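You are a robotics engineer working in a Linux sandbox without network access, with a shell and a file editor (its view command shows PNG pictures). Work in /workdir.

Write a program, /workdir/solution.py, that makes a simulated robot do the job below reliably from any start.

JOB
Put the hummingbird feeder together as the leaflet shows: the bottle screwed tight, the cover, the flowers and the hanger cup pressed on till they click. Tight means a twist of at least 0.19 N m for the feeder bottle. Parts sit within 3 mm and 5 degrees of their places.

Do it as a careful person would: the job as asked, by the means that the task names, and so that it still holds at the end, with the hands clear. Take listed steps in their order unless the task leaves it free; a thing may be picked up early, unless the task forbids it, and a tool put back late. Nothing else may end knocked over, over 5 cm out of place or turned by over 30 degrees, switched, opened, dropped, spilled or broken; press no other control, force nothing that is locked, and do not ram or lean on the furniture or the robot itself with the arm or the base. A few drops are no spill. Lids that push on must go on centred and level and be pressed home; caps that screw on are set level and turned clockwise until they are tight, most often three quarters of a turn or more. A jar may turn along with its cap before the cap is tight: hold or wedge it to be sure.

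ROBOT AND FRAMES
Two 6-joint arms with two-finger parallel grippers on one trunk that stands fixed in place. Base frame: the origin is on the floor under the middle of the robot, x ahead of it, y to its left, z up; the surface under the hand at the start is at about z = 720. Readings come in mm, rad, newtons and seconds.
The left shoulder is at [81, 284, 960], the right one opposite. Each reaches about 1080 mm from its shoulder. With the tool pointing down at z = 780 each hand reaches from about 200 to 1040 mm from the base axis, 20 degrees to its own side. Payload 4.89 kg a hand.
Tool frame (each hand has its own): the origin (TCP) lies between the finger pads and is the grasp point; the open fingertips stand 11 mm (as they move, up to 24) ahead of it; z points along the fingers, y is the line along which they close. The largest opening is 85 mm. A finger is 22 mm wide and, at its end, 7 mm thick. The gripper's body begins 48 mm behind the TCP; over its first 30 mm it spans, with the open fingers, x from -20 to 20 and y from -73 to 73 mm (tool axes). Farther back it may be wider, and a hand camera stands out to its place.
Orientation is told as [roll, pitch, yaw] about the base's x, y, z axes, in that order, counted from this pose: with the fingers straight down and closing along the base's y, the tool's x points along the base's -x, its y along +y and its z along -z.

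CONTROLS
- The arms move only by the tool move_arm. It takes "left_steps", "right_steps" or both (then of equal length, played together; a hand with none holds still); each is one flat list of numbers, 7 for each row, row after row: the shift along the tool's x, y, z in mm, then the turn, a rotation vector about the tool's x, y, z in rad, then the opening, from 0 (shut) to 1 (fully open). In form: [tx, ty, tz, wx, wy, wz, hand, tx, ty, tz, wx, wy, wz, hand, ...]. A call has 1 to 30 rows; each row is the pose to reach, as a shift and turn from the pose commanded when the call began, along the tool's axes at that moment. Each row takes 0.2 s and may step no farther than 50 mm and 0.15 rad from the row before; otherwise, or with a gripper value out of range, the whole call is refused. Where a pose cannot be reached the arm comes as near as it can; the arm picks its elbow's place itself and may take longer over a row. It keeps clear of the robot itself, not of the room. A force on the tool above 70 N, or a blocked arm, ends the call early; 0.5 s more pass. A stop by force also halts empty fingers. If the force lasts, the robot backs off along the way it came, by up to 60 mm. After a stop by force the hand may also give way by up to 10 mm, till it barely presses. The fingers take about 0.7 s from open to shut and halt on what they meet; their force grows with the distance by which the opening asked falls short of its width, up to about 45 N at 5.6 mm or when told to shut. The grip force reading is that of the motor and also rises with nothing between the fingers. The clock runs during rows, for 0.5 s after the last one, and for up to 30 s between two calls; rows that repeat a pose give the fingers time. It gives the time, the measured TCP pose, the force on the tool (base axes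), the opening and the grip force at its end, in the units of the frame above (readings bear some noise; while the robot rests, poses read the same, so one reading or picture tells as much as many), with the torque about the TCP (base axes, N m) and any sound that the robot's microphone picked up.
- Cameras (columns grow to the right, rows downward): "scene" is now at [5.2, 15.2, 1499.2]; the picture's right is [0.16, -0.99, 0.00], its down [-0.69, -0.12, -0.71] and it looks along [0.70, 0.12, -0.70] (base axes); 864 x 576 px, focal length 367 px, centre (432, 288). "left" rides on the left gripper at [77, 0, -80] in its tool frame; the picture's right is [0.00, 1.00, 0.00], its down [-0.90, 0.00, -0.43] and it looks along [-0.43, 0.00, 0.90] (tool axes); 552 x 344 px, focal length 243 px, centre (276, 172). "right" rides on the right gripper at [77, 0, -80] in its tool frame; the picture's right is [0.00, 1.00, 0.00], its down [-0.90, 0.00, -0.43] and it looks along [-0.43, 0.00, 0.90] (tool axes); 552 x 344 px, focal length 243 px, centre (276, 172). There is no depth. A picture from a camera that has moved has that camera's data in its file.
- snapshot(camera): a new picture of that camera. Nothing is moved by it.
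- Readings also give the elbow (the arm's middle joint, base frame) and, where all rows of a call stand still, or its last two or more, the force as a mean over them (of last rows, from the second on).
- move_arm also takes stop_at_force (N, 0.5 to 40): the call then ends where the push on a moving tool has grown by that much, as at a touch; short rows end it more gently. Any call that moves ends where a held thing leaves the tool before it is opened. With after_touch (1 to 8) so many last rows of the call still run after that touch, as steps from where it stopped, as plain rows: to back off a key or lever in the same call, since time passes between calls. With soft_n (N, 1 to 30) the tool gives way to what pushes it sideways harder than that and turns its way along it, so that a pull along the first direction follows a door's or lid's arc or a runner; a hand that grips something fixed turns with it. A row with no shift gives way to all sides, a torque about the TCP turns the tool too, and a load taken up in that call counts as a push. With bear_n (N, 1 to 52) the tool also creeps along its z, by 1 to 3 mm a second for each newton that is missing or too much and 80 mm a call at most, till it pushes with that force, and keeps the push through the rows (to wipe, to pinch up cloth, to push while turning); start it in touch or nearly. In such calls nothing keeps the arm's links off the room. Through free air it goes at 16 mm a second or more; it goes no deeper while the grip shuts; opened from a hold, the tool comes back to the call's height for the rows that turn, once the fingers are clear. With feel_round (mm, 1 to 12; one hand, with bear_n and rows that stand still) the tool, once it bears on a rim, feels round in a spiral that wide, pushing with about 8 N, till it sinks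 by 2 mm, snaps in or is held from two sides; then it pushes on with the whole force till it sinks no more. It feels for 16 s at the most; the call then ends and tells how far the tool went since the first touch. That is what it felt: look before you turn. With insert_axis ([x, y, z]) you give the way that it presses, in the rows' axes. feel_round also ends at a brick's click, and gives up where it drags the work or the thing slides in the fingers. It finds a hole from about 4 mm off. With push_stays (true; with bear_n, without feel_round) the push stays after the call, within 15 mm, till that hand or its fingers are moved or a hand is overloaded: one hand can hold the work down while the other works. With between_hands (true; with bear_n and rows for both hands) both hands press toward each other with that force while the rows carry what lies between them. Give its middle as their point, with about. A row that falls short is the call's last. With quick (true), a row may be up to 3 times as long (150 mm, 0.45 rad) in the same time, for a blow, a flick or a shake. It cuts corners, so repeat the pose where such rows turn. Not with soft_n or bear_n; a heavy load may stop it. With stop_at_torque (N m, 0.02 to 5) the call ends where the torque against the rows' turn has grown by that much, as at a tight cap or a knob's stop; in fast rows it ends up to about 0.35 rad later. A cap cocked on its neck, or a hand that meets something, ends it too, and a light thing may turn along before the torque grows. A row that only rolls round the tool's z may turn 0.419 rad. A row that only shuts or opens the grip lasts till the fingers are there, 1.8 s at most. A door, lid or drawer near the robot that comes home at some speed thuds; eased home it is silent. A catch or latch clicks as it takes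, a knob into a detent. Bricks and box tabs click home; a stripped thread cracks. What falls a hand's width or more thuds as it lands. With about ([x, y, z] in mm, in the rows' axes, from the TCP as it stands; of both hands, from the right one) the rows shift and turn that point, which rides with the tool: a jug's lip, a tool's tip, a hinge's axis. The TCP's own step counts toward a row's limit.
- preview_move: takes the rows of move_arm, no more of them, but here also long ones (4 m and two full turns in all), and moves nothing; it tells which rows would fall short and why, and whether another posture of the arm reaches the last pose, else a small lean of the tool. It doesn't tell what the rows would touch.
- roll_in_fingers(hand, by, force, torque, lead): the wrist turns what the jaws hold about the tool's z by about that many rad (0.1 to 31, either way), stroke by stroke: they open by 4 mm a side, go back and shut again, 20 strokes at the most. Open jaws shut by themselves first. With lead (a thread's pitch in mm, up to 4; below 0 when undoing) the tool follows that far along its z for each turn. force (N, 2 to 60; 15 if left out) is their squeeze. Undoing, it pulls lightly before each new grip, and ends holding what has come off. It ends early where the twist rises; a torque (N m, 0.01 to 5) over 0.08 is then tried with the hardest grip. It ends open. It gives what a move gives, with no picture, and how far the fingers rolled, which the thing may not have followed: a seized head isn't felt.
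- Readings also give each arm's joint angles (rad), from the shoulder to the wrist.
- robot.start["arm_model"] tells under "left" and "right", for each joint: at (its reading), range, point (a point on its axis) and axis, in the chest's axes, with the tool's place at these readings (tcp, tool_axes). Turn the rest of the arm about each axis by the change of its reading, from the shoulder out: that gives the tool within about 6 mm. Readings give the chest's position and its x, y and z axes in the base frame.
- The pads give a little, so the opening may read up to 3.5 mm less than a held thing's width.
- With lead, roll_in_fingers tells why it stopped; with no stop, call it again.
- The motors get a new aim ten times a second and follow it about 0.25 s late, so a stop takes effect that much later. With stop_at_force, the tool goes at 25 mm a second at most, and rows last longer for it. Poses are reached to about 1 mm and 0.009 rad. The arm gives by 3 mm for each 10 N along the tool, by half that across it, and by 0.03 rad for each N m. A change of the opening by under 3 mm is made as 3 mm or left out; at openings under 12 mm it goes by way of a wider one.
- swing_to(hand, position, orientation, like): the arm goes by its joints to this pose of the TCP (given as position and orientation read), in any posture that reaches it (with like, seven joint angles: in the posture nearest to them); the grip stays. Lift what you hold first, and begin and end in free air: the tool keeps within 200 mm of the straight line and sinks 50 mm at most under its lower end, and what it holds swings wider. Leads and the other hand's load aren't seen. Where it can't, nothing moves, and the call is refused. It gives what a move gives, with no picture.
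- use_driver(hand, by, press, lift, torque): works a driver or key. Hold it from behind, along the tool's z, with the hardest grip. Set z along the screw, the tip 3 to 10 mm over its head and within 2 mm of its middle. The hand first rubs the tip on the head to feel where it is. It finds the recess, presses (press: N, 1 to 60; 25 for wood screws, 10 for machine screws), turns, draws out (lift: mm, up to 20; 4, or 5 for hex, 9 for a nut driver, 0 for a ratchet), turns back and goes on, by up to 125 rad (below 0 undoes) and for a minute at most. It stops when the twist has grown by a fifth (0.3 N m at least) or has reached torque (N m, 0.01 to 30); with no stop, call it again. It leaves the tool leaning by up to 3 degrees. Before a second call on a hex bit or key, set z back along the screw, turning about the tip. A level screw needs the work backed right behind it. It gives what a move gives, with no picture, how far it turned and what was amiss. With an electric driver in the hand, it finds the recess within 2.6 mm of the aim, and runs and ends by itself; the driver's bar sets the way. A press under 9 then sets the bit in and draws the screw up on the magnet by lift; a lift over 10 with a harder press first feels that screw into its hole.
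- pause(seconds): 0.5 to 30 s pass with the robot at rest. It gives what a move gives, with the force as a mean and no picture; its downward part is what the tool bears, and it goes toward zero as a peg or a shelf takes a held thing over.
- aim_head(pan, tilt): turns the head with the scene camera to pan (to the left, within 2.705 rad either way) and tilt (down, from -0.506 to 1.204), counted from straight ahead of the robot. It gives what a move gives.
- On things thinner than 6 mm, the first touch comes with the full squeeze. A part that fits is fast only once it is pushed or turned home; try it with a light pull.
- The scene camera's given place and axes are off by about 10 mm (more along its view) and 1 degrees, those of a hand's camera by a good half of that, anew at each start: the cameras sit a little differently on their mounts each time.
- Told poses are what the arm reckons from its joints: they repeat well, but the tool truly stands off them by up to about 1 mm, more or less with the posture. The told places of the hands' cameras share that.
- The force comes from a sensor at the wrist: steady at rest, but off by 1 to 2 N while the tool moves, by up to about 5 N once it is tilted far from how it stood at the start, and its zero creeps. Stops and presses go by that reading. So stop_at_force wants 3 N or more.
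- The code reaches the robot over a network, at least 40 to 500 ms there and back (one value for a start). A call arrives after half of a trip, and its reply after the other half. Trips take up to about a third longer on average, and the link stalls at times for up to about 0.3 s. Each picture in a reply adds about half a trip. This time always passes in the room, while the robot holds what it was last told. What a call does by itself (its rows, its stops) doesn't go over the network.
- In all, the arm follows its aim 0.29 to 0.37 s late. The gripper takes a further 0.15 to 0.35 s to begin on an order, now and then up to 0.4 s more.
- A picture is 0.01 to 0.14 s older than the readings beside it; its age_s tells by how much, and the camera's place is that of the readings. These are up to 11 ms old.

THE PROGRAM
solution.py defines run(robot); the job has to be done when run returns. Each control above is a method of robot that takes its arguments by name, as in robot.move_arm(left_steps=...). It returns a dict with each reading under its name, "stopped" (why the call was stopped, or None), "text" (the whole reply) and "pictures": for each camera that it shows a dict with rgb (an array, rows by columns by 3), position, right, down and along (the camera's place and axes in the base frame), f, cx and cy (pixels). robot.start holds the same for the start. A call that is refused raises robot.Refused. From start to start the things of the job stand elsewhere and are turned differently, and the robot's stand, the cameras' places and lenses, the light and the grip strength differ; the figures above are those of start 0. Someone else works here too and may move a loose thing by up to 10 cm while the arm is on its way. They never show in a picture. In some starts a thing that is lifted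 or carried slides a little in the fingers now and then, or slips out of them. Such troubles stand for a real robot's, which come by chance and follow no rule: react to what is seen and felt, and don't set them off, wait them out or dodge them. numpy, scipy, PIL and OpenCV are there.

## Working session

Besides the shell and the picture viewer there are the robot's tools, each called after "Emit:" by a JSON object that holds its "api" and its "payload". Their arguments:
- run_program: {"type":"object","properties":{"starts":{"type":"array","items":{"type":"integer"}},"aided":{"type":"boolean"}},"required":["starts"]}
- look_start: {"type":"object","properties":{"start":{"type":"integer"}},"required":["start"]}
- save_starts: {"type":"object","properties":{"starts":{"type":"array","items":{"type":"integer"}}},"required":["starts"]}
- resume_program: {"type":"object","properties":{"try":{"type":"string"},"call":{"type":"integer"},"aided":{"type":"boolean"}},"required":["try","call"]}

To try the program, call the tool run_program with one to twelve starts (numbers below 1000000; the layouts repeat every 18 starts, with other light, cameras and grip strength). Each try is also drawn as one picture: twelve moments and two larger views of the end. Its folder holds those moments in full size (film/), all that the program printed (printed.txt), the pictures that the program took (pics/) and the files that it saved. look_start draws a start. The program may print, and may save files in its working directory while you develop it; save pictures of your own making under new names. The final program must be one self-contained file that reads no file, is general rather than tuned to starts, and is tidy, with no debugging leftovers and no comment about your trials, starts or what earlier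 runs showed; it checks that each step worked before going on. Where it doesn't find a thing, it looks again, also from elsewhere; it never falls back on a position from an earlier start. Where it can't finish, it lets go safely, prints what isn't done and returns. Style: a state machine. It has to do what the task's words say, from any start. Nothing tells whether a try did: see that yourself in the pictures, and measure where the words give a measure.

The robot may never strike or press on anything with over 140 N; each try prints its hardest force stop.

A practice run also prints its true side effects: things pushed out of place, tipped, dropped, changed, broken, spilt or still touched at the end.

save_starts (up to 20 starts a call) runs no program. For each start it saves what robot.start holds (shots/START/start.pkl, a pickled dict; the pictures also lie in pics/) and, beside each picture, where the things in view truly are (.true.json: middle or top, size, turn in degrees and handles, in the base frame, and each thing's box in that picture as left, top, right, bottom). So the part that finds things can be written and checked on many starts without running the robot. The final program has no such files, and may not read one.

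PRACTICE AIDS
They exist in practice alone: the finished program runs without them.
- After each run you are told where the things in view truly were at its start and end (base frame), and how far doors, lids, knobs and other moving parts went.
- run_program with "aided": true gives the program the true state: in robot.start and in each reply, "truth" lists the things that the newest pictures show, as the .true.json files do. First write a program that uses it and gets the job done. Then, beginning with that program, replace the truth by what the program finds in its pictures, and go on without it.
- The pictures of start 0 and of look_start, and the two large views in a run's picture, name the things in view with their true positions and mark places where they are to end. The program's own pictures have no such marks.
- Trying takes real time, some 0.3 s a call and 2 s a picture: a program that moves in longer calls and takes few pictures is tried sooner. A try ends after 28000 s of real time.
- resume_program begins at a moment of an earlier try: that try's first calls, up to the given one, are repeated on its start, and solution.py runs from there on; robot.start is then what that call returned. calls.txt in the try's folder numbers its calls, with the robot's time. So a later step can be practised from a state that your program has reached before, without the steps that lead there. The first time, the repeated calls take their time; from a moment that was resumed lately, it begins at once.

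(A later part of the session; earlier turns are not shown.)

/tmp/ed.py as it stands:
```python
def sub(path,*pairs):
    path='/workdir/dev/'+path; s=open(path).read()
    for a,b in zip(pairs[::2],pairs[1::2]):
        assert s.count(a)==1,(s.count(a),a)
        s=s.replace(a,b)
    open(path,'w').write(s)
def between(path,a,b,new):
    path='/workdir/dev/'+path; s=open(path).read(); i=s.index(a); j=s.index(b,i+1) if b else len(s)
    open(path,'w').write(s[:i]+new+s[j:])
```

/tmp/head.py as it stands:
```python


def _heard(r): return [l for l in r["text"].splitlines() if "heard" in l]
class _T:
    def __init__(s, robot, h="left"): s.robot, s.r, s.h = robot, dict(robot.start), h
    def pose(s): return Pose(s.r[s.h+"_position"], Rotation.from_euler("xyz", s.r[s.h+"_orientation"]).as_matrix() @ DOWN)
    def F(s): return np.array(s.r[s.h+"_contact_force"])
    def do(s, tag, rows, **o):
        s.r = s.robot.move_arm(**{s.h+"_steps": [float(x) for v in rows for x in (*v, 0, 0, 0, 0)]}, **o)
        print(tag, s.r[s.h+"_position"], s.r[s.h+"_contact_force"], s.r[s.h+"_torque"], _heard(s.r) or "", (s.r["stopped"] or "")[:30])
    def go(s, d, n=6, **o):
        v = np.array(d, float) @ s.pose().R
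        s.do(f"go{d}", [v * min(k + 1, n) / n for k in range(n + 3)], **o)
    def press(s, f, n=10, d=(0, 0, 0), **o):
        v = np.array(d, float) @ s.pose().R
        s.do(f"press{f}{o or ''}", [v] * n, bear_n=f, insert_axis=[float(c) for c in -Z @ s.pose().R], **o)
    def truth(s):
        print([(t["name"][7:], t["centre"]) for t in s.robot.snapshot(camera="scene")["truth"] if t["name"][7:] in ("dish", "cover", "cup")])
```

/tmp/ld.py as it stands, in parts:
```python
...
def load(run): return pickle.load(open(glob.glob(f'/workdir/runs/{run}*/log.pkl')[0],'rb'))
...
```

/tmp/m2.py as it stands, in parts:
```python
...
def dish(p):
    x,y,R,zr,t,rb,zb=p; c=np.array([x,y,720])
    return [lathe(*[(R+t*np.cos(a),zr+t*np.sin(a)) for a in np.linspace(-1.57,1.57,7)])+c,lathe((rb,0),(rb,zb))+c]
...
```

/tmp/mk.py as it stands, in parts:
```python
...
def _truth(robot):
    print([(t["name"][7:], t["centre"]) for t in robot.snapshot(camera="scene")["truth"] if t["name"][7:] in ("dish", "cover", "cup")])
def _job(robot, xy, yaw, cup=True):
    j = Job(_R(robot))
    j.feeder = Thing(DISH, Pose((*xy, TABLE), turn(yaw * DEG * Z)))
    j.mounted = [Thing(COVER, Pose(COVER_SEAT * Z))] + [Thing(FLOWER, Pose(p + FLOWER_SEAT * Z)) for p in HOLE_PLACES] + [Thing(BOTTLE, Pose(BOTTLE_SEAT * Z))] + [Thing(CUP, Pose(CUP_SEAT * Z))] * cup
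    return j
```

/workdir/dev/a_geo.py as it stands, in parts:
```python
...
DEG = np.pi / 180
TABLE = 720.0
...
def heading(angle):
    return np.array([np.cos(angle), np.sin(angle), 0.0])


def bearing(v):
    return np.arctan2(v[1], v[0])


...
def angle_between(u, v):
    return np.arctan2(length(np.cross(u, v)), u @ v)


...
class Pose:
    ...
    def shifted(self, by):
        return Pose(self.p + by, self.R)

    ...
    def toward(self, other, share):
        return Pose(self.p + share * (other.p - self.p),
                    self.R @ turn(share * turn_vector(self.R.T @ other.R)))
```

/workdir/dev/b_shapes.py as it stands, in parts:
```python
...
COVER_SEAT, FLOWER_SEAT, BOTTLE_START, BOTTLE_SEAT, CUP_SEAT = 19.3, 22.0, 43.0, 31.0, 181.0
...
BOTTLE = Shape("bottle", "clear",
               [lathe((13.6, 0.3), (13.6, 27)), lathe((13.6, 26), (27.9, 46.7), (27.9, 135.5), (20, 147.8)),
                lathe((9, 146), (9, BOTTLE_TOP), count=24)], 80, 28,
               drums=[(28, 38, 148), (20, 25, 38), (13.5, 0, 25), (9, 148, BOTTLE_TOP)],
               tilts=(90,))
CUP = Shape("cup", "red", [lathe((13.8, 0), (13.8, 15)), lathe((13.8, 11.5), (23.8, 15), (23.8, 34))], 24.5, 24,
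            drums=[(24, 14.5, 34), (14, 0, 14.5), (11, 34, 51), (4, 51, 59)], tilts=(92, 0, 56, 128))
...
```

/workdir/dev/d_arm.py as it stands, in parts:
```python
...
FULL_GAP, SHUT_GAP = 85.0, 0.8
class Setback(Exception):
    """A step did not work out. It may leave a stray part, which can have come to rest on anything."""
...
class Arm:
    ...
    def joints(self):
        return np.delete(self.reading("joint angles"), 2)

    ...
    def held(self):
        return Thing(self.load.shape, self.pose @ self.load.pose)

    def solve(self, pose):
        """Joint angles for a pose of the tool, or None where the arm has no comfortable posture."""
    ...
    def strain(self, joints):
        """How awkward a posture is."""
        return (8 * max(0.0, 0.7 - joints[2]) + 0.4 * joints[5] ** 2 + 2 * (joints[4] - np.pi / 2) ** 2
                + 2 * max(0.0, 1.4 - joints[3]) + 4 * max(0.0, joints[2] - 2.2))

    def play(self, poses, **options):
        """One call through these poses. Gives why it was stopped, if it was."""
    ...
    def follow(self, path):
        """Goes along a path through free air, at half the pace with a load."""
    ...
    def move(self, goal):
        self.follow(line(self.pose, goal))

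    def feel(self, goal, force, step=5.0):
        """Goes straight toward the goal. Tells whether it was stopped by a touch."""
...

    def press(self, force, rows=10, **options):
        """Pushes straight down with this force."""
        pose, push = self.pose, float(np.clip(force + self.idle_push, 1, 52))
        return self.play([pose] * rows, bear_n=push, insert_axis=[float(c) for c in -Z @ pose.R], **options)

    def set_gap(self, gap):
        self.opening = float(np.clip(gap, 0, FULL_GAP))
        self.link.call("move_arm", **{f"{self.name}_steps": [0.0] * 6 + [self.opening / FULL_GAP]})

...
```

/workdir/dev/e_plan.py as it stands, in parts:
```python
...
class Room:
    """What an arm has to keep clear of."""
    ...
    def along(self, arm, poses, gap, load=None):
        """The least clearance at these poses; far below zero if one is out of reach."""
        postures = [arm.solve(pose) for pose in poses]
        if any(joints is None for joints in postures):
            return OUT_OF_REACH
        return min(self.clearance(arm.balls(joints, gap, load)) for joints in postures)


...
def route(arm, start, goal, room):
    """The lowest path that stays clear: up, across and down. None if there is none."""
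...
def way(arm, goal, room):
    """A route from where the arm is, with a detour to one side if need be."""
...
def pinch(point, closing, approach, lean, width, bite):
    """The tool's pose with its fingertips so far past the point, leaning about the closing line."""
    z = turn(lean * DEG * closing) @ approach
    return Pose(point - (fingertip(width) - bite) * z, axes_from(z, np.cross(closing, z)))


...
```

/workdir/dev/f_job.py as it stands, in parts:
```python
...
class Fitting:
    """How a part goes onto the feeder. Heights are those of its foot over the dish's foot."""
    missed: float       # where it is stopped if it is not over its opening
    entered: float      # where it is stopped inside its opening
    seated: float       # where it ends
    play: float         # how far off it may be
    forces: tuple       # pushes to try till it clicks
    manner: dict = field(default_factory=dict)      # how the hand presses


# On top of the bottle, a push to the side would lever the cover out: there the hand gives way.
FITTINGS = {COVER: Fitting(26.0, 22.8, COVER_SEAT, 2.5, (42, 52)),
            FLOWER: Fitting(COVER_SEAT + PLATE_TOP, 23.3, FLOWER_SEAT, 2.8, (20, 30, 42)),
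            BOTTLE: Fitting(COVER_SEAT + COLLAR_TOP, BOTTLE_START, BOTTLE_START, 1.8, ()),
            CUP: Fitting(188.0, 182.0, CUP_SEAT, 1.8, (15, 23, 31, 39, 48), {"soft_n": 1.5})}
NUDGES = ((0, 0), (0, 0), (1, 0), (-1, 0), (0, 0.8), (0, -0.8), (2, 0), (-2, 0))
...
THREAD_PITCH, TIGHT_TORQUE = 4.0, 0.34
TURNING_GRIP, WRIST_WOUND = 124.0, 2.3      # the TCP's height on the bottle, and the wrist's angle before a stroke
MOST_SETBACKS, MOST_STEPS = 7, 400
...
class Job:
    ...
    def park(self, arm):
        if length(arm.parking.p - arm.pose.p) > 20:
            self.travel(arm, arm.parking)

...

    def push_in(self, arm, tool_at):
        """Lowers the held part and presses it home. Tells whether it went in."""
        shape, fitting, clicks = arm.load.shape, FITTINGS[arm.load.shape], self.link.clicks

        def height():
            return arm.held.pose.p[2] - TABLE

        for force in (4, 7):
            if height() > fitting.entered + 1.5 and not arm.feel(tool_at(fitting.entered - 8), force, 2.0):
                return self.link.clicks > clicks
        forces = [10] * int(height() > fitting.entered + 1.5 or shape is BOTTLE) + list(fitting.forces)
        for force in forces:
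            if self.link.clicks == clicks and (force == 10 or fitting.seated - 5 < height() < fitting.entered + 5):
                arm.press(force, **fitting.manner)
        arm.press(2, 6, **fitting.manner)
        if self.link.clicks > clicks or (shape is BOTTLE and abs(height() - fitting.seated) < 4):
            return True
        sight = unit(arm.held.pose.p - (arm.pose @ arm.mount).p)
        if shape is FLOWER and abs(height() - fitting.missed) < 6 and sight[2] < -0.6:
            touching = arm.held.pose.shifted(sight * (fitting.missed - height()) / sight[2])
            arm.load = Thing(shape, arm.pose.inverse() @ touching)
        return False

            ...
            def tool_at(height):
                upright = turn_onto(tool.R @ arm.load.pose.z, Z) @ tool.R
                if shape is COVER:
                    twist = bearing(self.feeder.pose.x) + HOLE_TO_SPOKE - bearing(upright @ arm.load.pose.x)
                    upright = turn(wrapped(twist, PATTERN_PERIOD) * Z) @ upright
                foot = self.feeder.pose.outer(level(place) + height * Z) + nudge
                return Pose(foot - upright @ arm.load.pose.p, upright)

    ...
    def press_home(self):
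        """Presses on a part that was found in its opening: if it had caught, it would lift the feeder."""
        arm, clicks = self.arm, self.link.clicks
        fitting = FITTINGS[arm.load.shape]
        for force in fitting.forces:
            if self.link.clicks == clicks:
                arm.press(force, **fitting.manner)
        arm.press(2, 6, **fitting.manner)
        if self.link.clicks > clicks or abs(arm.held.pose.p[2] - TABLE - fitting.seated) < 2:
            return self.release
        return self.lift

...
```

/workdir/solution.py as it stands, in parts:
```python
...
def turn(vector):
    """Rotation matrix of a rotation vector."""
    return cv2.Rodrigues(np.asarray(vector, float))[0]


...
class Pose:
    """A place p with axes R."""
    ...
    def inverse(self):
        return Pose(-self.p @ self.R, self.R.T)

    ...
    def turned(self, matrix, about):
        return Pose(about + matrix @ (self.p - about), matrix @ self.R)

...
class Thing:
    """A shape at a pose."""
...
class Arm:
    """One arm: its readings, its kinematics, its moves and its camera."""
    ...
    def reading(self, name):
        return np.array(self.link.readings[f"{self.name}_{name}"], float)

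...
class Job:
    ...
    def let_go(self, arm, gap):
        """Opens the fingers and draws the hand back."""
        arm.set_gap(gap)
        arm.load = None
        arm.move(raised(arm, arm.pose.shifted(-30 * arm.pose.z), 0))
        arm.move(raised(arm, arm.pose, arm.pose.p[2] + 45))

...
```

```bash
cd /workdir
cat dev/sim.py; cat dev/a_geo.py | sed -n 1,40p
```

```text
"""Offline planning test: kinematics only, vision replaced by the known layout."""
import os; os.environ['OMP_NUM_THREADS']='1'; os.environ['OPENBLAS_NUM_THREADS']='1'
exec(open('/tmp/ld.py').read())
import json, io, contextlib, copy
cv2.setNumThreads(1)
START=pickle.load(open('/workdir/shots/0/start.pkl','rb'))
class Refused(Exception): pass
class Fake:
    Refused=Refused
    def __init__(s): s.start=copy.copy(START); s.rows=0
    def rep(s,**k): return dict(text='',stopped=None,**k)
    def pause(s,**k): return s.rep()
    def aim_head(s,**k): return s.rep()
    def move_arm(s,**a):
        arm=s.job.arms['right_steps' in a]; rows=np.reshape(a[arm.name+'_steps'],(-1,7)); assert len(rows)<=30
        prev=Pose(); p0=arm.pose
        for r in rows:
            q=Pose(r[:3],turn(r[3:6])); roll=abs((prev.inverse()@q).z[2])>0.99999
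            if length(q.p-prev.p)>50 or q.angle_to(prev)>(0.419 if roll else 0.15): raise Refused('step too long')
            if arm.load and length(q.p-prev.p)>1:
                m=(p0@q@arm.load.pose).outer(arm.load.shape.middle*Z); s.job.carried.append((arm.load.shape.name[:2],m[0],m[2]-TABLE,length(level((p0@q).p-(p0@prev).p)),length(q.p-prev.p)))
            prev=q
        s.rows+=len(rows); p=p0@prev
        global JOINT_LOW,JOINT_HIGH
        lo,hi=JOINT_LOW,JOINT_HIGH; JOINT_LOW,JOINT_HIGH=lo-.25,hi+.3
        j=arm.solve(p); JOINT_LOW,JOINT_HIGH=lo,hi
        if j is None: return dict(s.rep(),stopped='unreachable')
        gap=rows[-1,6]*85
        if gap==0 and s.job.grasp and s.job.state=='pick' or arm.load and gap==0: gap=s.job.grasp.width
        n=arm.name
        return s.rep(**{n+'_position':p.p,n+'_orientation':Rotation.from_matrix(p.R@DOWN).as_euler('xyz'),n+'_finger_gap':gap,n+'_joint angles':np.insert(j,2,0)})
BLANK=dict(START['pictures']['left']); _V=View(BLANK,told(BLANK))
def look(arm):
    v=object.__new__(View); v.__dict__=dict(_V.__dict__,camera=arm.pose@arm.mount)
    return v.without([arm.pose.outer(s) for s in finger_solids(arm.gap)],3)
Arm.look=look
def feel(arm,goal,force,step=5):
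    arm.move(goal.shifted(6*Z) if force==5 and step==2 else goal); return False
Arm.feel=feel
class SimJob(Job):
    def survey(s):
        for arm in s.arms: s.park(arm); arm.calibrated=True; arm.set_gap(85)
        if s.feeder is None:
            s.feeder=s.layout[0]; s.things=s.layout[1:]; s.dish_placed=is_good_place(s.feeder.pose.p,s.things)
        else: s.setbacks=99
        return s.choose
    def look_for_part(s,arm,reach): return True
    def refit(s,view,pose): return Fit(pose,1,1,0)
    def look_at_load(s,arm,just_gripped=False): return arm.look().without(solids_of(arm.held),3)
    def track_feeder(s,view,slack=8):
        v=s.without_mounted(view,BOTTLE,CUP); seen=v.shows(v.project(s.feeder.pose.outer(np.vstack([circle(RING_RADIUS,RING_Z),circle(58,26)])))).mean()
        if slack==8 and s.state=='mount': s.seen.append((s.arm.load.shape.name[0:2],round(seen,2)))
        return True if seen>.17 or s.tight else None
    def spot_feeder(s,view): return True
    def push_in(s,arm,tool_at): arm.move(tool_at(FITTINGS[arm.load.shape].seated)); return True
    def measure_bottle(s,arm):
        arm.opening=85; s.travel(arm,s.over_bottle(arm,BOTTLE_START+BOTTLE_TOP+60,0)); return BOTTLE_SEAT
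    def turn_bottle(s,arm,h):
        arm.opening=72; arm.move(s.over_bottle(arm,h+124,0)); return .35,18
    def inspect(s):
        s.done=True
        global overlaps
        o=overlaps; overlaps=lambda *a:[(1,None)]
        try: return Job.inspect(s)
        finally: overlaps=o
    def lay_down(s):
        n=s.arm.load.shape; s.lays.append(n.name[:2]); r=Job.lay_down(s)
        if n is FLOWER:
            t=s.things[-1]; t.pose=resting(FLOWER,t.middle,62.5 if t.tilt>.3 else 0,bearing(t.pose.z)/DEG)
        return r
for _n in ('survey','choose','approach','pick','lift','release','lay_down','mount','screw','inspect','recover','finish'):
    def _w(n,f):
        def g(s): s.state=n; s.log.append(n); return f(s)
        g.__name__=n; return g
    setattr(SimJob,_n,_w(_n,getattr(SimJob,_n)))
def layout(n):
    T=json.load(open(glob.glob(f'/workdir/shots/{n}/pics/*scene*.true.json')[0]))
    if isinstance(T,dict): T=T.get('things',T)
    out=[]
    for t in T:
        sh=NAMES.get(t['name'])
        if sh is None or sh is LEAFLET: continue
        tilt=t['tilt']; yaw=t['yaw']+({BOTTLE:-90,CUP:-90,FLOWER:90}.get(sh,0) if tilt%180 else 0)
        th=Thing(sh,resting(sh,np.array(t['centre']),tilt,yaw)); th.pose=th.pose.shifted(level(t['centre']-ctr(th))); out.append(th)
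    if not any(t.shape is CUP for t in out): out.append(Thing(CUP,resting(CUP,np.array([640,600,0.]),92,30)))
    out.append(Thing(LEAFLET,resting(LEAFLET,np.array([1110,480,0.]),30,0)))
    return sorted(out,key=lambda t:t.shape is not DISH)
def rand_layout(seed):
    g=np.random.default_rng(seed); U=g.uniform; out=[Thing(LEAFLET,resting(LEAFLET,np.array([U(1030,1190),U(330,600),0.]),30,U(-10,10)))]
    rx,ry=U(665,825),U(-215,-15)
    out.append(Thing(RACK,resting(RACK,np.array([rx,ry,0]),0,-90))); out.append(Thing(BLOCK,resting(BLOCK,np.array([rx+135,ry+45,0]),0,0)))
    for sh,xs,ys in [(DISH,(600,950),(0,330)),(COVER,(560,980),(230,600)),(BOTTLE,(680,1060),(-340,420)),(CUP,(540,920),(150,620))]+[(FLOWER,(520,1040),(-340,400))]*4:
        while True:
            tilt={BOTTLE:90,CUP:g.choice([92]*7+[0,56,128]),FLOWER:g.choice([0]*7+[62.5,62.5,180])}.get(sh,0)
            p=np.array([U(*xs),U(*ys),0])
            if g.random()<.15: p+=U(30,100)*heading(U(0,7))
            t=Thing(sh,resting(sh,p,tilt,U(0,360))); pts=load_balls(t)[:,:3]
            if all(o.distance(pts).min()>(20 if o.shape is LEAFLET else 4) and t.distance(o.middle[None])>0 for o in out) and p[0]>500: break
        out.append(t)
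    return sorted(out,key=lambda t:t.shape is not DISH)
def sim(things):
    f=Fake(); j=SimJob(f); f.job=j; j.layout=things; j.log=[]; j.carried=[]; j.seen=[]; j.lays=[]; j.done=False
    buf=io.StringIO(); t=time.process_time()
    with contextlib.redirect_stdout(buf): j.run()
    bad=[l for l in buf.getvalue().split('\n') if ':' in l and 'not done' not in l]
    j.text=f"{'ok ' if j.done and not bad else 'BAD'} cpu{time.process_time()-t:.0f} rows{f.rows} at{j.feeder.pose.p[:2].round().astype(int)} lays:{','.join(j.lays)} low:{[x for x in j.seen if x[1]<.3]} {bad[:1] or ''}"
    for nm in ('bo','cu'):
        c=np.array([r[1:] for r in j.carried if r[0]==nm])
        if len(c): j.text+=f' {nm}:x{c[:,0].min():.0f} h{c[:,1].max():.0f} L{c[:,3].sum():.0f} risk{(c[:,3]*np.exp(-(c[:,0]-440)/(.5*c[:,1]+1.5*c[:,2]))).sum():.0f}'
    if bad and j.part: j.text+=f' part {j.part.shape.name} {j.part.middle.round()} tilt{j.part.tilt/DEG:.0f} dir{bearing(j.part.pose.z)/DEG:.0f}'
    j.text=j.text.replace('np.float64','')
    return j
def one(n): return f'{n} '+sim(layout(n) if n<18 else rand_layout(n)).text
if __name__=='__main__':
    if len(sys.argv)>2: exec(sys.argv[2])
    import multiprocessing as mp
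    with mp.Pool(2) as P:
        for r in P.imap(one,eval(sys.argv[1])): print(r,flush=True)
"""Puts the hummingbird feeder together: cover, four flowers, bottle, hanger cup.

The program is a state machine (class Job). Parts are found by fitting their outlines to the
pictures of the hand cameras, whose mounts are calibrated at the start. Every grasp and every
move is chosen among candidates that the arm reaches with room to spare. Units: mm, rad, N.
"""
from dataclasses import dataclass, field, replace
from functools import lru_cache, reduce
from itertools import combinations, product

import cv2
import numpy as np
from scipy.optimize import least_squares
from scipy.spatial.transform import Rotation

# ------------------------------------------------------------------------------------ geometry

X, Y, Z = np.eye(3)
DEG = np.pi / 180
TABLE = 720.0
TABLE_AREA = ((400.0, 1220.0), (-470.0, 740.0))
DOWN = np.diag([-1.0, 1.0, -1.0])


def length(v):
    return np.sqrt(np.einsum("...i,...i", v, v))


def unit(v):
    return v / (length(v)[..., None] + 1e-12)


def level(v):
    return v * (1.0, 1.0, 0.0)


def heading(angle):
    return np.array([np.cos(angle), np.sin(angle), 0.0])
```

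```bash
cd /workdir; cat > /tmp/e1.py <<'E'
exec(open('/tmp/ed.py').read())
sub('d_arm.py','''    def press(self, force, rows=10, **options):
        """Pushes straight down with this force."""
        pose, push = self.pose, float(np.clip(force + self.idle_push, 1, 52))
        return self.play([pose] * rows, bear_n=push, insert_axis=[float(c) for c in -Z @ pose.R], **options)
''','''    def press(self, force, toward=-Z, rows=10, **options):
        """Pushes straight down, or up, with this force."""
        pose, push = self.pose, float(np.clip(force - toward[2] * self.idle_push, 1, 52))
        return self.play([pose] * rows, bear_n=push, insert_axis=[float(c) for c in toward @ pose.R], **options)
''')
sub('f_job.py','''    manner: dict = field(default_factory=dict)      # how the hand presses
''','',
'''# On top of the bottle, a push to the side would lever the cover out: there the hand gives way.
''','',
'(15, 23, 31, 39, 48), {"soft_n": 1.5})}','(20, 30, 40, 50))}',
'''TURNING_GRIP, WRIST_WOUND = 124.0, 2.3 ''','''SIDE_GRIP = 84.0                            # how far over its foot the bottle is held against the cup
TURNING_GRIP, WRIST_WOUND = 124.0, 2.3 ''',
'''        forces = [10] * int(height() > fitting.entered + 1.5 or shape is BOTTLE) + list(fitting.forces)
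        for force in forces:
            if self.link.clicks == clicks and (force == 10 or fitting.seated - 5 < height() < fitting.entered + 5):
                arm.press(force, **fitting.manner)
        arm.press(2, 6, **fitting.manner)
''','''        if self.link.clicks == clicks and (height() > fitting.entered + 1.5 or shape is BOTTLE):
            arm.press(10)
        if self.link.clicks == clicks and height() < fitting.entered + 5:
            self.click_in(arm)
        arm.press(2, rows=6)
''',
'''        for force in fitting.forces:
            if self.link.clicks == clicks:
                arm.press(force, **fitting.manner)
        arm.press(2, 6, **fitting.manner)
        if self.link.clicks > clicks or abs(arm.held.pose.p[2] - TABLE - fitting.seated) < 2:
''','''        self.click_in(arm)
        arm.press(2, rows=6)
        if self.link.clicks > clicks or abs(arm.held.pose.p[2] - TABLE - FITTINGS[arm.load.shape].seated) < 2:
''','''        fitting = FITTINGS[arm.load.shape]
        self.click_in''','''        self.click_in''',
'''    def push_in(self, arm, tool_at):
''','''    def take_bottle(self, arm):
        """Grips the mounted bottle from the side, below the other hand. Tells whether there was room for that."""
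        room, options = self.room(arm), []
        around_bottle = Room([thing for thing in room.things if thing.shape is not BOTTLE], room.balls)
        for k, lean in product(range(24), (-52, -60)):
            pose = pinch(self.feeder.pose.p + (BOTTLE_SEAT + SIDE_GRIP) * Z, heading(k * 15 * DEG), -Z, lean, 55, 19)
            clear = around_bottle.along(arm, [pose.shifted(-back * pose.z) for back in (0, 45, 90)], FULL_GAP)
            if clear > 3:
                options.append((arm.strain(arm.solve(pose)) + 100 / clear, pose))
        for _, pose in sorted(options, key=lambda option: option[0])[:6]:
            arm.opening = FULL_GAP
            path = route(arm, arm.pose, pose.shifted(-90 * pose.z), room)
            if path:
                arm.follow(path)
                arm.feel(pose, 7)
                arm.set_gap(0)
                if abs(arm.gap - 55) > 6:
                    raise Setback("the bottle is not between the fingers")
                return True
        return False

    def click_in(self, arm):
        """Presses the held part into its opening, harder and harder, till it clicks.

        High on the bottle, the jolt of the cup's click could lever the cover out of the dish. So the other
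        hand pushes the bottle up into the cup, and the dish bears nothing.
        """
        fitting, clicks, other = FITTINGS[arm.load.shape], self.link.clicks, self.other(arm)
        from_below = arm.load.shape is CUP and self.take_bottle(other)
        for force in fitting.forces:
            if self.link.clicks == clicks and arm.held.pose.p[2] - TABLE > fitting.seated - 5:
                other.press(force, Z) if from_below else arm.press(force)
        if from_below:
            other.press(2, Z)
            other.set_gap(FULL_GAP)
            other.move(other.pose.shifted(-90 * other.pose.z))
            self.park(other)

    def push_in(self, arm, tool_at):
''')
sub('sim.py','''    def push_in(s,arm,tool_at): arm.move(tool_at(FITTINGS[arm.load.shape].seated)); return True
''','''    def push_in(s,arm,tool_at):
        arm.move(tool_at(FITTINGS[arm.load.shape].seated))
        if arm.load.shape is CUP:
            o=s.other(arm); s.state='take'; ok=s.take_bottle(o); s.state='mount'
            s.note=f"cup:{arm.name[0]}{bearing(arm.pose.z)/DEG:.0f}/{angle_between(arm.pose.z,-Z)/DEG:.0f} "+(f"hold{bearing(o.pose.z)/DEG:.0f}/{angle_between(o.pose.z,-Z)/DEG:.0f} j{o.joints.round(1)}" if ok else "NOHOLD")
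            if ok: o.set_gap(85); o.move(o.pose.shifted(-90*o.pose.z)); s.park(o)
        return True
''','''        n=arm.name
''','''        if gap==0 and s.job.state=='take': gap=55
        n=arm.name
''',"    j.text=j.text.replace(","    j.text+=' '+getattr(j,'note','')\n    j.text=j.text.replace(")
E
python3 /tmp/e1.py; sed -i 's/from dataclasses import dataclass, field, replace/from dataclasses import dataclass, field, replace/' dev/a_geo.py; cat /tmp/ld.py; time python3 dev/sim.py "list(range(18))" | sed 's/cpu.*at\[/at[/; s/low:\[\]//'
```

```text
import pickle,sys,time
sys.path.insert(0,'/tmp')
from sheet import sheet
import glob
for f in sorted(glob.glob('/workdir/dev/[a-f]_*.py')): exec(compile(open(f).read(),f,'exec'))
def told(pic):
    A=np.stack([pic['right'],pic['down'],pic['along']],1); u,_,vt=np.linalg.svd(A); return Pose(pic['position'],u@vt)
NAMES={'feeder dish':DISH,'feeder cover':COVER,'feeder flower':FLOWER,'feeder bottle':BOTTLE,'hanger cup':CUP,'flower block':RACK,'bottle block':BLOCK,'leaflet':LEAFLET}
def drawn(view,things,s=1,hid=True):
    im=cv2.resize(view.rgb.astype('u1'),None,fx=s,fy=s,interpolation=cv2.INTER_CUBIC)
    if hid:
        cs,_=cv2.findContours(cv2.resize(view.hidden,None,fx=s,fy=s).astype('u1'),cv2.RETR_LIST,cv2.CHAIN_APPROX_NONE); cv2.drawContours(im,cs,-1,(255,0,255),1)
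    for t in things:
        for sol in [t.shape.solids]+[[h] for h in t.shape.holes]:
            o,n=outline(view,sol,t.pose)
            for p in (view.project(t.pose.outer(o))+.5)*s-.5: cv2.circle(im,tuple(np.round(p).astype(int).clip(-999,9999)),0,(0,255,255),-1)
        cv2.putText(im,f'{t.shape.name[:3]}{t.score:.2f}',tuple((view.project(t.middle)*s+8).astype(int)),0,.35,(0,0,255),1)
    return im
def ctr(t):
    return t.pose.p+t.pose.z*{'dish':13,'cover':16.5,'flower':12,'bottle':80,'cup':29.5,'flower block':9,'bottle block':12}.get(t.shape.name,0)
def toolof(e,h=None):
    h=h or e['cam']; r=e['read']
    return Pose(r[h+'_position'],Rotation.from_euler('xyz',r[h+'_orientation']).as_matrix()@DOWN)
def load(run): return pickle.load(open(glob.glob(f'/workdir/runs/{run}*/log.pkl')[0],'rb'))
SH={s.name:s for s in (DISH,COVER,FLOWER,BOTTLE,CUP,RACK,BLOCK,LEAFLET)}
def show(e,s=1,box=None):
    v=View(e['pic'],Pose(*e['camera']) if 'camera' in e else told(e['pic']),[0,0,0])
    im=drawn(v,[Thing(SH[n],Pose(p,R)) for n,p,R in e['notes']] if 'camera' in e else [],s)
    if box: x,y,w,h=box; im=im[y*s:(y+h)*s,x*s:(x+w)*s]
    return im
0 ok  at[580  20] lays:di   bo:x580 h186 L472 risk53 cu:x580 h267 L573 risk92 cup:l-90/46 hold60/60 j[ 0.3  0.8  2.1  3.8  0.9 -0.5]
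1 ok  at[660 160] lays:di,cu   bo:x660 h186 L517 risk23 cu:x660 h267 L1170 risk121 cup:l90/46 hold15/60 j[0.7 1.  1.5 3.5 2.  0.2]
2 ok  at[740 100] lays:di,bo   bo:x633 h186 L1454 risk48 cu:x740 h267 L518 risk40 cup:l-90/46 hold60/60 j[ 0.3  1.   1.5  3.4  1.  -0.4]
3 ok  at[540  40] lays:di   bo:x540 h186 L482 risk71 cu:x540 h267 L458 risk112 cup:l-90/46 hold60/60 j[ 0.3  0.8  2.1  3.8  1.  -0.4]
4 ok  at[660  60] lays:di,bo   bo:x540 h186 L1247 risk111 cu:x660 h267 L470 risk67 cup:l-90/46 hold60/60 j[ 0.3  0.9  1.8  3.6  0.9 -0.4]
5 ok  at[580 -60] lays:di,cu   bo:x580 h186 L514 risk51 cu:x580 h267 L943 risk102 cup:l-90/46 hold60/60 j[ 0.1  0.8  2.2  3.8  0.8 -0.6]
6 ok  at[660  80] lays:di,bo,cu   bo:x660 h186 L1230 risk47 cu:x660 h267 L770 risk65 cup:l-90/46 hold60/60 j[ 0.3  0.9  1.8  3.6  1.  -0.4]
7 ok  at[715 197] lays:fl   bo:x715 h186 L559 risk15 cu:x656 h266 L868 risk122 cup:l95/53 hold15/60 j[0.7 1.1 1.3 3.4 2.  0.2]
8 ok  at[640 220] lays:di   bo:x640 h186 L503 risk30 cu:x640 h267 L917 risk125 cup:l90/46 hold15/60 j[0.8 1.1 1.4 3.4 2.  0.3]
9 ok  at[660 260] lays:di,cu   bo:x660 h186 L645 risk29 cu:x660 h267 L999 risk121 cup:l90/46 hold15/60 j[0.8 1.1 1.2 3.3 2.1 0.3]
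10 ok  at[680 120] lays:di   bo:x680 h186 L587 risk28 cu:x595 h267 L453 risk63 cup:l-85/46 hold45/60 j[ 0.5  0.9  1.7  3.6  1.3 -0.2]
11 ok  at[600 200] lays:di   bo:x600 h186 L658 risk59 cu:x600 h267 L575 risk88 cup:l90/46 hold15/60 j[0.8 1.  1.5 3.5 2.1 0.3]
12 ok  at[640 100] lays:di,bo,cu   bo:x588 h186 L1238 risk68 cu:x640 h267 L902 risk71 cup:l-90/46 hold60/60 j[ 0.4  0.9  1.8  3.6  1.  -0.4]
13 ok  at[620 140] lays:di,fl,cu   bo:x620 h186 L701 risk47 cu:x620 h267 L988 risk85 cup:l90/46 hold15/60 j[0.7 1.  1.6 3.6 2.  0.3]
14 ok  at[640 160] lays:di,bo,cu   bo:x640 h186 L984 risk40 cu:x640 h267 L1128 risk138 cup:l90/46 hold15/60 j[0.7 1.  1.5 3.5 2.  0.3]
15 ok  at[660 140] lays:di,bo   bo:x540 h186 L1159 risk92 cu:x536 h267 L454 risk79 cup:l-90/46 hold60/60 j[ 0.4  0.9  1.6  3.5  1.1 -0.3]
16 ok  at[704 251] lays:bo,cu   bo:x511 h186 L1502 risk118 cu:x640 h267 L1101 risk122 cup:l90/46 hold15/60 j[0.8 1.2 1.1 3.3 2.  0.3]
17 ok  at[ 620 -100] lays:di,bo   bo:x620 h186 L1130 risk54 cu:x620 h267 L843 risk107 cup:l-90/46 hold60/60 j[ 0.   0.7  2.2  3.6  0.7 -0.7]
real	1m40.117s
user	2m55.442s
sys	0m0.334s
```

```bash
cd /workdir; cat dev/[a-f]_*.py /tmp/head.py /tmp/mk.py > solution.py; cat >> solution.py <<'E'
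def run(robot):
    j=_job(robot,(663.1,255.5),-95,cup=False); arm=j.arms[0]; arm.opening=0
    arm.load=Thing(CUP,arm.pose.inverse()@Pose((663.1,255.5,TABLE+182.5)))
    _p=Arm.press
    def press(s,*a,**k):
        r=_p(s,*a,**k); print('   left',j.arms[0].reading('position'),j.arms[0].reading('contact_force'),j.arms[0].reading('torque'),'rT',j.arms[1].reading('torque')); _truth(robot); return r
    Arm.press=press
    j.click_in(arm); arm.press(2,rows=6); print(j.link.clicks,j.link.pops)
    j.let_go(arm,66)
E
```

```text
(no output)
```

Emit:
{"api": "resume_program", "payload": {"try": "044_start3033", "call": 258, "aided": true}}

```text
start 3033: the program ran to its end; ended at 630 s after 21 calls; force stops 0; side effects: none; picture: runs/051_start3033/film.png
truly, at the start (base frame, mm): feeder dish middle [845.0, 159.0, 733.0], turned -80.0 degrees; feeder cover middle [851.0, 348.0, 736.0], turned -92.0 degrees; feeder flower middle [659.0, 111.0, 732.0], turned -91.0 degrees; feeder flower middle [630.0, 60.0, 732.0], turned 135.0 degrees; feeder flower middle [864.0, -193.0, 732.0], turned 96.0 degrees; feeder flower middle [599.0, -71.0, 732.0], turned 35.0 degrees; feeder bottle middle [801.0, -92.0, 748.0], turned 17.0 degrees; hanger cup middle [702.0, 512.0, 744.0], turned 172.0 degrees; flower block middle [725.0, -65.0, 729.0], turned -90.0 degrees
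truly, at the end (base frame, mm): feeder dish middle [660.0, 255.0, 733.0], turned -64.0 degrees; feeder cover middle [660.0, 255.0, 756.0], turned -95.0 degrees; feeder flower middle [687.0, 223.0, 754.0], turned -113.0 degrees; feeder flower middle [634.0, 286.0, 754.0], turned 132.0 degrees; feeder flower middle [692.0, 281.0, 754.0], turned 135.0 degrees; feeder flower middle [629.0, 228.0, 754.0], turned 29.0 degrees; feeder bottle middle [660.0, 255.0, 831.0], turned -99.0 degrees; hanger cup middle [660.0, 255.0, 931.0], turned -90.0 degrees; flower block middle [725.0, -65.0, 729.0], turned -90.0 degrees; bottle block middle [860.0, -20.0, 732.0], turned -90.0 degrees
right {'stop_at_force': 7} [662.8, 255.8, 834.7] [-1.8, -0.2, 0.1] 
right {'bear_n': 19.7} [663.6, 255.7, 841.6] [-1.6, -1.5, -19.5] 
   left [663.8 249.3 938.5] [ 0.1 -0.6 16.6] [ 0.24 -0.1  -0.07] rT [ 0.24 -0.2  -0.06]
[('dish', [664.0, 256.0, 740.0]), ('cover', [664.0, 256.0, 763.0]), ('cup', [664.0, 254.0, 939.0])]
right {'bear_n': 29.7} [664.2, 255.7, 846.5] [-2.0, -2.1, -30.2] 
   left [664.3 249.3 942.9] [ 0.3  0.6 27. ] [ 0.4  -0.14 -0.07] rT [ 0.25 -0.21 -0.13]
[('dish', [664.0, 256.0, 745.0]), ('cover', [664.0, 256.0, 767.0]), ('cup', [664.0, 254.0, 943.0])]
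right {'bear_n': 39.7} [664.1, 255.4, 850.8] [-0.3, -3.5, -40.0] ['heard: snap']
   left [664.4 249.6 946.2] [-1.2  1.7 36.8] [0.26 0.18 0.  ] rT [ 0.53 -0.31 -0.1 ]
[('dish', [664.0, 255.0, 749.0]), ('cover', [664.0, 255.0, 772.0]), ('cup', [665.0, 254.0, 947.0])]
right {'bear_n': 1.7} [662.6, 256.4, 836.7] [-2.4, -2.0, -3.0] 
   left [662.9 250.6 931.7] [ 0.1 -0.2  2.1] [ 0.   -0.82 -0.43] rT [0.31 0.52 0.3 ]
[('dish', [662.0, 257.0, 734.0]), ('cover', [662.0, 256.0, 757.0]), ('cup', [663.0, 255.0, 932.0])]
left {'bear_n': 2.0} [661.8, 249.7, 930.6] [-1.5, -1.0, 2.5] 
   left [661.8 249.7 930.6] [-1.5 -1.   2.5] [ 0.16 -0.15 -0.04] rT [-0.01  0.16 -0.01]
[('dish', [660.0, 255.0, 733.0]), ('cover', [660.0, 255.0, 756.0]), ('cup', [662.0, 255.0, 931.0])]
1 0
```

```bash
cd /workdir; cat > /tmp/x2.py <<'E'
def run(robot):
    j=_job(robot,(663.1,255.5),-95,cup=False); arm,o=j.arms; arm.opening=0
    j.link.robot.__class__.__getattr__ = lambda s, n: getattr(s.robot, n)
    arm.load=Thing(CUP,arm.pose.inverse()@Pose((663.1,255.5,TABLE+182.5)))
    def st(tag): print(tag,arm.reading('position'),arm.reading('contact_force'),arm.reading('torque'),'|',o.reading('contact_force'),o.reading('torque'),j.link.clicks,j.link.pops)
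    j.take_bottle(o); st('grip')
    for f in (20,26,30,34,38,44):
        if not j.link.clicks: o.press(f,Z,**OPT); st(f)
    o.press(2,Z,**OPT); st('relax')
    for k in range(8):
        arm.play([arm.pose.turned(turn(0.015*Y),arm.pose.p)]*3); st('turn')
        if j.link.pops: break
E
cat dev/[a-f]_*.py /tmp/head.py /tmp/mk.py /tmp/x2.py > solution.py; echo 'OPT=dict(soft_n=1.5)' >> solution.py
```

```text
(no output)
```

Emit:
{"api": "resume_program", "payload": {"try": "044_start3033", "call": 258}}

```text
start 3033: the program ran to its end; ended at 627 s after 18 calls; force stops 0; side effects: hf bottle is still touched; hf moat is still touched; picture: runs/052_start3033/film.png
truly, at the start (base frame, mm): feeder dish middle [845.0, 159.0, 733.0], turned -80.0 degrees; feeder cover middle [851.0, 348.0, 736.0], turned -92.0 degrees; feeder flower middle [659.0, 111.0, 732.0], turned -91.0 degrees; feeder flower middle [630.0, 60.0, 732.0], turned 135.0 degrees; feeder flower middle [864.0, -193.0, 732.0], turned 96.0 degrees; feeder flower middle [599.0, -71.0, 732.0], turned 35.0 degrees; feeder bottle middle [801.0, -92.0, 748.0], turned 17.0 degrees; hanger cup middle [702.0, 512.0, 744.0], turned 172.0 degrees; flower block middle [725.0, -65.0, 729.0], turned -90.0 degrees
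truly, at the end (base frame, mm): feeder dish middle [656.0, 257.0, 735.0], turned -64.0 degrees; feeder cover middle [657.0, 257.0, 758.0], turned -95.0 degrees; feeder flower middle [683.0, 225.0, 755.0], turned -113.0 degrees; feeder flower middle [630.0, 288.0, 758.0], turned 132.0 degrees; feeder flower middle [688.0, 283.0, 755.0], turned 135.0 degrees; feeder flower middle [626.0, 230.0, 757.0], turned 30.0 degrees; feeder bottle middle [660.0, 256.0, 833.0], turned -99.0 degrees; hanger cup middle [664.0, 255.0, 933.0], turned -91.0 degrees; flower block middle [725.0, -65.0, 729.0], turned -90.0 degrees; bottle block middle [860.0, -20.0, 732.0], turned -90.0 degrees
grip [663.  250.1 931.9] [-0.7 -1.2 -0.1] [ 0.16 -0.18 -0.06] | [-1.5 -0.1  0.5] [ 0.01 -0.05 -0.12] 0 0
20 [664.2 249.2 939.2] [-0.7 -1.8 17.1] [ 0.32 -0.15 -0.1 ] | [ -1.3   0.3 -19.8] [ 0.03 -0.11 -0.13] 0 0
26 [663.8 248.9 941.3] [-0.1 -1.2 23.7] [ 0.38 -0.15 -0.06] | [ -1.6  -0.6 -26.5] [ 0.08 -0.15 -0.08] 0 0
30 [663.9 248.9 942.2] [-1.1 -0.9 25.8] [ 0.37 -0.13 -0.07] | [ -0.5  -0.7 -29.1] [ 0.11 -0.12 -0.08] 0 0
34 [664.2 248.6 943.7] [-1.3 -1.5 29.2] [ 0.47 -0.1  -0.02] | [  0.2  -0.3 -32.2] [ 0.02 -0.03 -0.08] 1 0
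relax [662.5 249.9 931.1] [-1.3  0.7 -2.4] [ 0.25 -0.41 -0.01] | [-0.7 -2.8  2.2] [ 0.13  0.41 -0.12] 1 0
turn [662.9 250.  931.2] [-1.7  1.  -3.5] [-0.02 -0.78 -0.3 ] | [-0.2 -2.4  2.8] [0.38 0.73 0.12] 1 0
turn [663.  250.4 931.4] [ 2.6  1.6 -3. ] [-0.04 -1.24 -0.28] | [-3.9 -2.8  2.2] [0.45 0.89 0.13] 1 0
turn [663.5 250.5 931.8] [ 2.7  0.1 -3.8] [ 0.28 -1.08 -0.16] | [-4.  -1.9  3.2] [ 0.02  0.39 -0.04] 1 0
turn [664.2 250.1 932.1] [ 5.6 -0.3 -1.9] [ 0.11 -0.77 -0.03] | [-6.3 -1.2  3.6] [ 0.11 -0.38 -0.16] 1 0
turn [664.1 250.3 932.3] [ 4.6  0.2 -3.1] [ 0.26 -1.29 -0.06] | [-5.1 -2.3  4.2] [ 0.13  0.22 -0.04] 1 0
turn [664.3 250.3 932.6] [ 5.1  0.  -3.5] [ 0.1  -1.54 -0.08] | [-5.9 -1.8  4.3] [ 0.17  0.34 -0.07] 1 0
turn [664.7 250.2 932.4] [ 5.9  0.  -2.2] [ 0.06 -1.81 -0.11] | [-6.7 -2.2  4.7] [ 0.19  0.41 -0.07] 1 0
turn [664.7 250.2 932.7] [ 6.9  0.  -2.2] [ 0.15 -1.92 -0.06] | [-7.1 -2.1  4.9] [ 0.18  0.47 -0.12] 1 0
```

```bash
cd /workdir; cat > /tmp/e2.py <<'E'
exec(open('/tmp/ed.py').read())
sub('f_job.py','''        for force in fitting.forces:
            if self.link.clicks == clicks and arm.held.pose.p[2] - TABLE > fitting.seated - 5:
                other.press(force, Z) if from_below else arm.press(force)
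        if from_below:
            other.press(2, Z)
''','''        press = partial(other.press, toward=Z, soft_n=1.5) if from_below else arm.press
        for force in fitting.forces:
            if self.link.clicks == clicks and arm.held.pose.p[2] - TABLE > fitting.seated - 5:
                press(force)
        if from_below:
            press(2)
''','(20, 30, 40, 50))}','(22, 32, 42, 52))}')
sub('a_geo.py','from functools import lru_cache, reduce','from functools import lru_cache, partial, reduce')
E
python3 /tmp/e2.py; grep -n -E "slipped|STATE search|stray|true |map cover|no hand" runs/044_start3037/trace.txt | head -24 | cut -c1-200; sed -n 440,526p dev/c_vision.py
```

```text
22:   # map cover [714. 323. 736.] tilt0.0 s0.92 ERR[ 0.9 -0.5  0.5] truetilt0
67:   # PRINT mount: the cover has slipped out of the fingers
91:   # map cover [689. 300. 736.] tilt0.0 s0.93 ERR[-0.3 -0.7  0.5] truetilt0
102:   # STATE search cpu69
112:   # pic 31 stray cover [621. 145. 743.] tilt8.2 s0.67 ERR[ -68.2 -156.2    7.3] truetilt0 
113:   # true cover [((689.0, 301.0, 736.0), 0)] 4 views
115:   # PRINT choose: no hand can take the cover
139:   # map cover [689. 301. 736.] tilt0.0 s0.93 ERR[-0.5 -0.4  0.5] truetilt0
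150:   # STATE search cpu87
160:   # pic 46 stray cover [624. 142. 744.] tilt5.9 s0.62 ERR[ -65.  -158.8    8.4] truetilt0 
161:   # true cover [((689.0, 301.0, 736.0), 0)] 4 views
163:   # PRINT choose: no hand can take the cover
187:   # map cover [688. 301. 736.] tilt0.0 s0.93 ERR[-0.9 -0.2  0.5] truetilt0
198:   # STATE search cpu106
208:   # pic 61 stray cover [624. 142. 744.] tilt5.5 s0.62 ERR[ -65.4 -158.9    8.2] truetilt0 
209:   # true cover [((689.0, 301.0, 736.0), 0)] 4 views
211:   # PRINT choose: no hand can take the cover
235:   # map cover [688. 301. 736.] tilt0.0 s0.93 ERR[-0.6 -0.3  0.5] truetilt0
246:   # STATE search cpu124
256:   # pic 76 stray cover [624. 142. 744.] tilt5.8 s0.62 ERR[ -65.  -158.9    7.7] truetilt0 
257:   # true cover [((689.0, 301.0, 736.0), 0)] 4 views
259:   # PRINT choose: no hand can take the cover
283:   # map cover [689. 301. 736.] tilt0.0 s0.93 ERR[-0.1 -0.4  0.5] truetilt0
294:   # STATE search cpu142
            found = places(change)
            anchor = [] if tcp is None else np.tile(changed(change).outer(tcp), 16) / 0.6
            return np.concatenate([(found[pairs[:, 0]] - found[pairs[:, 1]]).ravel() / noise, anchor, change / likely])

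        change = least_squares(misses, change, x_scale=likely, loss="cauchy", f_scale=1.5).x
    return changed(change), len(pairs)


def best_rival(views, rivals):
    """Of several sightings of a thing, the one whose way of lying all the views bear out best."""
    shape = rivals[0].shape
    views = [view for view in views if view.shows(view.project(rivals[0].middle[None]), 12)[0]]
    if shape not in (FLOWER, CUP, BOTTLE) or not views:
        return rivals[0]
    fits = [fit_jointly(views, shape, rival.pose, table_freedom(shape, rival.pose), (3, 2)) for rival in rivals[:6]]
    return Thing(shape, max(fits, key=lambda fit: fit.support).pose, rivals[0].score)


def agreed(views, sightings, hints):
    """The things that several pictures agree on. Hints are rough sightings that add weight."""
    things = []
    for shape in {thing.shape: None for thing in sightings + hints}:
        groups = []
        for thing in sorted((t for t in sightings if t.shape is shape), key=lambda t: -t.score):
            near = [group for group in groups if length(level(group[0].middle - thing.middle)) < 25]
            near[0].append(thing) if near else groups.append([thing])
        rough = [hint for hint in hints if hint.shape is shape]
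        weighed = [(sum(t.score - 0.55 for t in group)
                    + 0.2 * any(length(hint.middle - group[0].middle) < 60 for hint in rough), group)
                   for group in groups]
        weighed += [(0.14, [hint]) for hint in rough
                    if all(length(hint.middle - group[0].middle) >= 60 for group in groups)]
        weighed.sort(key=lambda pair: -pair[0])
        things += [best_rival(views, group) for weight, group in weighed[:shape.count] if weight > 0.13]
    return things


def spots_in_space(views, shape, near):
    """Places near by, on the table or a little above, at which all the views show the shape's tint."""
    step = shape.radius / 4
    places = corners(*(np.arange(c - 140, c + 140, step) for c in near[:2]), TABLE + np.arange(8, 70, step))
    votes, voters = np.ones(len(places)), np.zeros(len(places))
    for view in views:
        pixels = view.project(places)
        shown = view.shows(pixels)
        blurred = cv2.GaussianBlur(view.mask(shape.tint), (0, 0), 0.6 * shape.radius * view.scale_at(near))
        votes, voters = np.where(shown, np.minimum(votes, sample(blurred, pixels)), votes), voters + shown
    votes[voters < 2] = 0
    spots = []
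    while votes.max() > 0.25 and len(spots) < shape.count + 2:
        spots.append(places[np.argmax(votes)])
        votes[length(places - spots[-1]) < 1.6 * shape.radius] = 0
    return spots


def rough_poses(views, shape, spot):
    """The poses at a spot, in any attitude, whose silhouettes suit the views best."""
    turns = [turn(yaw * Z) @ turn(tilt * Y) for tilt in np.arange(0, 181, 20) * DEG
             for yaw in np.linspace(0, 2 * np.pi, 1 + int(17 * abs(np.sin(tilt))), endpoint=False)]
    poses = [Pose(spot - shape.middle * R[:, 2], R) for R in turns]
    views = [view for view in views if view.shows(view.project(spot[None]))[0]]
    matches = zip(*(overlaps(view, shape, poses, 0.5 * shape.middle) for view in views))
    best = sorted(matches, key=lambda match: -sum(share for share, _ in match))[:6]
    return [Pose(np.mean([pose.p for _, pose in match], axis=0), match[0][1].R) for match in best]


def settle_freely(views, shape, pose):
    """A thing that may rest on anything, fitted from a rough pose, and scored."""
    ways = freedom(8 * np.eye(3), [0.3 * pose.x, 0.3 * pose.y] + [0.4 * pose.z] * (shape in (FLOWER, COVER)))
    pose = fit_jointly(views, shape, pose, ways, (10, 5, 3)).pose
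    fits = [fit_jointly(views, shape, Pose(pose.p, pose.R @ turn(spin * DEG * Z)), ways, (3, 2, 2))
            for spin in shape.spins]
    fit = max(fits, key=lambda fit: fit.support)
    shares = [overlaps(view, shape, [fit.pose], 0)[0][0] for view in views
              if view.shows(view.project(fit.pose.outer(shape.middle * Z)[None]))[0]]
    ground = on_table(shape, fit.pose.outer(shape.middle * Z), fit.pose.R)
    off_rest = min(abs(angle_between(fit.pose.z, Z) / DEG - tilt) for tilt in shape.tilts)
    if len(shares) < 2 or fit.pose.p[2] < ground.p[2] - 5:
        return Thing(shape, fit.pose)
    return Thing(shape, fit.pose, (np.mean(shares) + fit.support) / 2, fit.pose.p[2] > ground.p[2] + 4 or off_rest > 10)


def detect_strays(views, shape, near, guesses):
    """The things of this shape that several views show near a place, however and wherever they rest."""
    poses = guesses + [pose for spot in spots_in_space(views, shape, near) for pose in rough_poses(views, shape, spot)]
    return distinct([thing for thing in (settle_freely(views, shape, pose) for pose in poses) if thing.score > 0.55])
```

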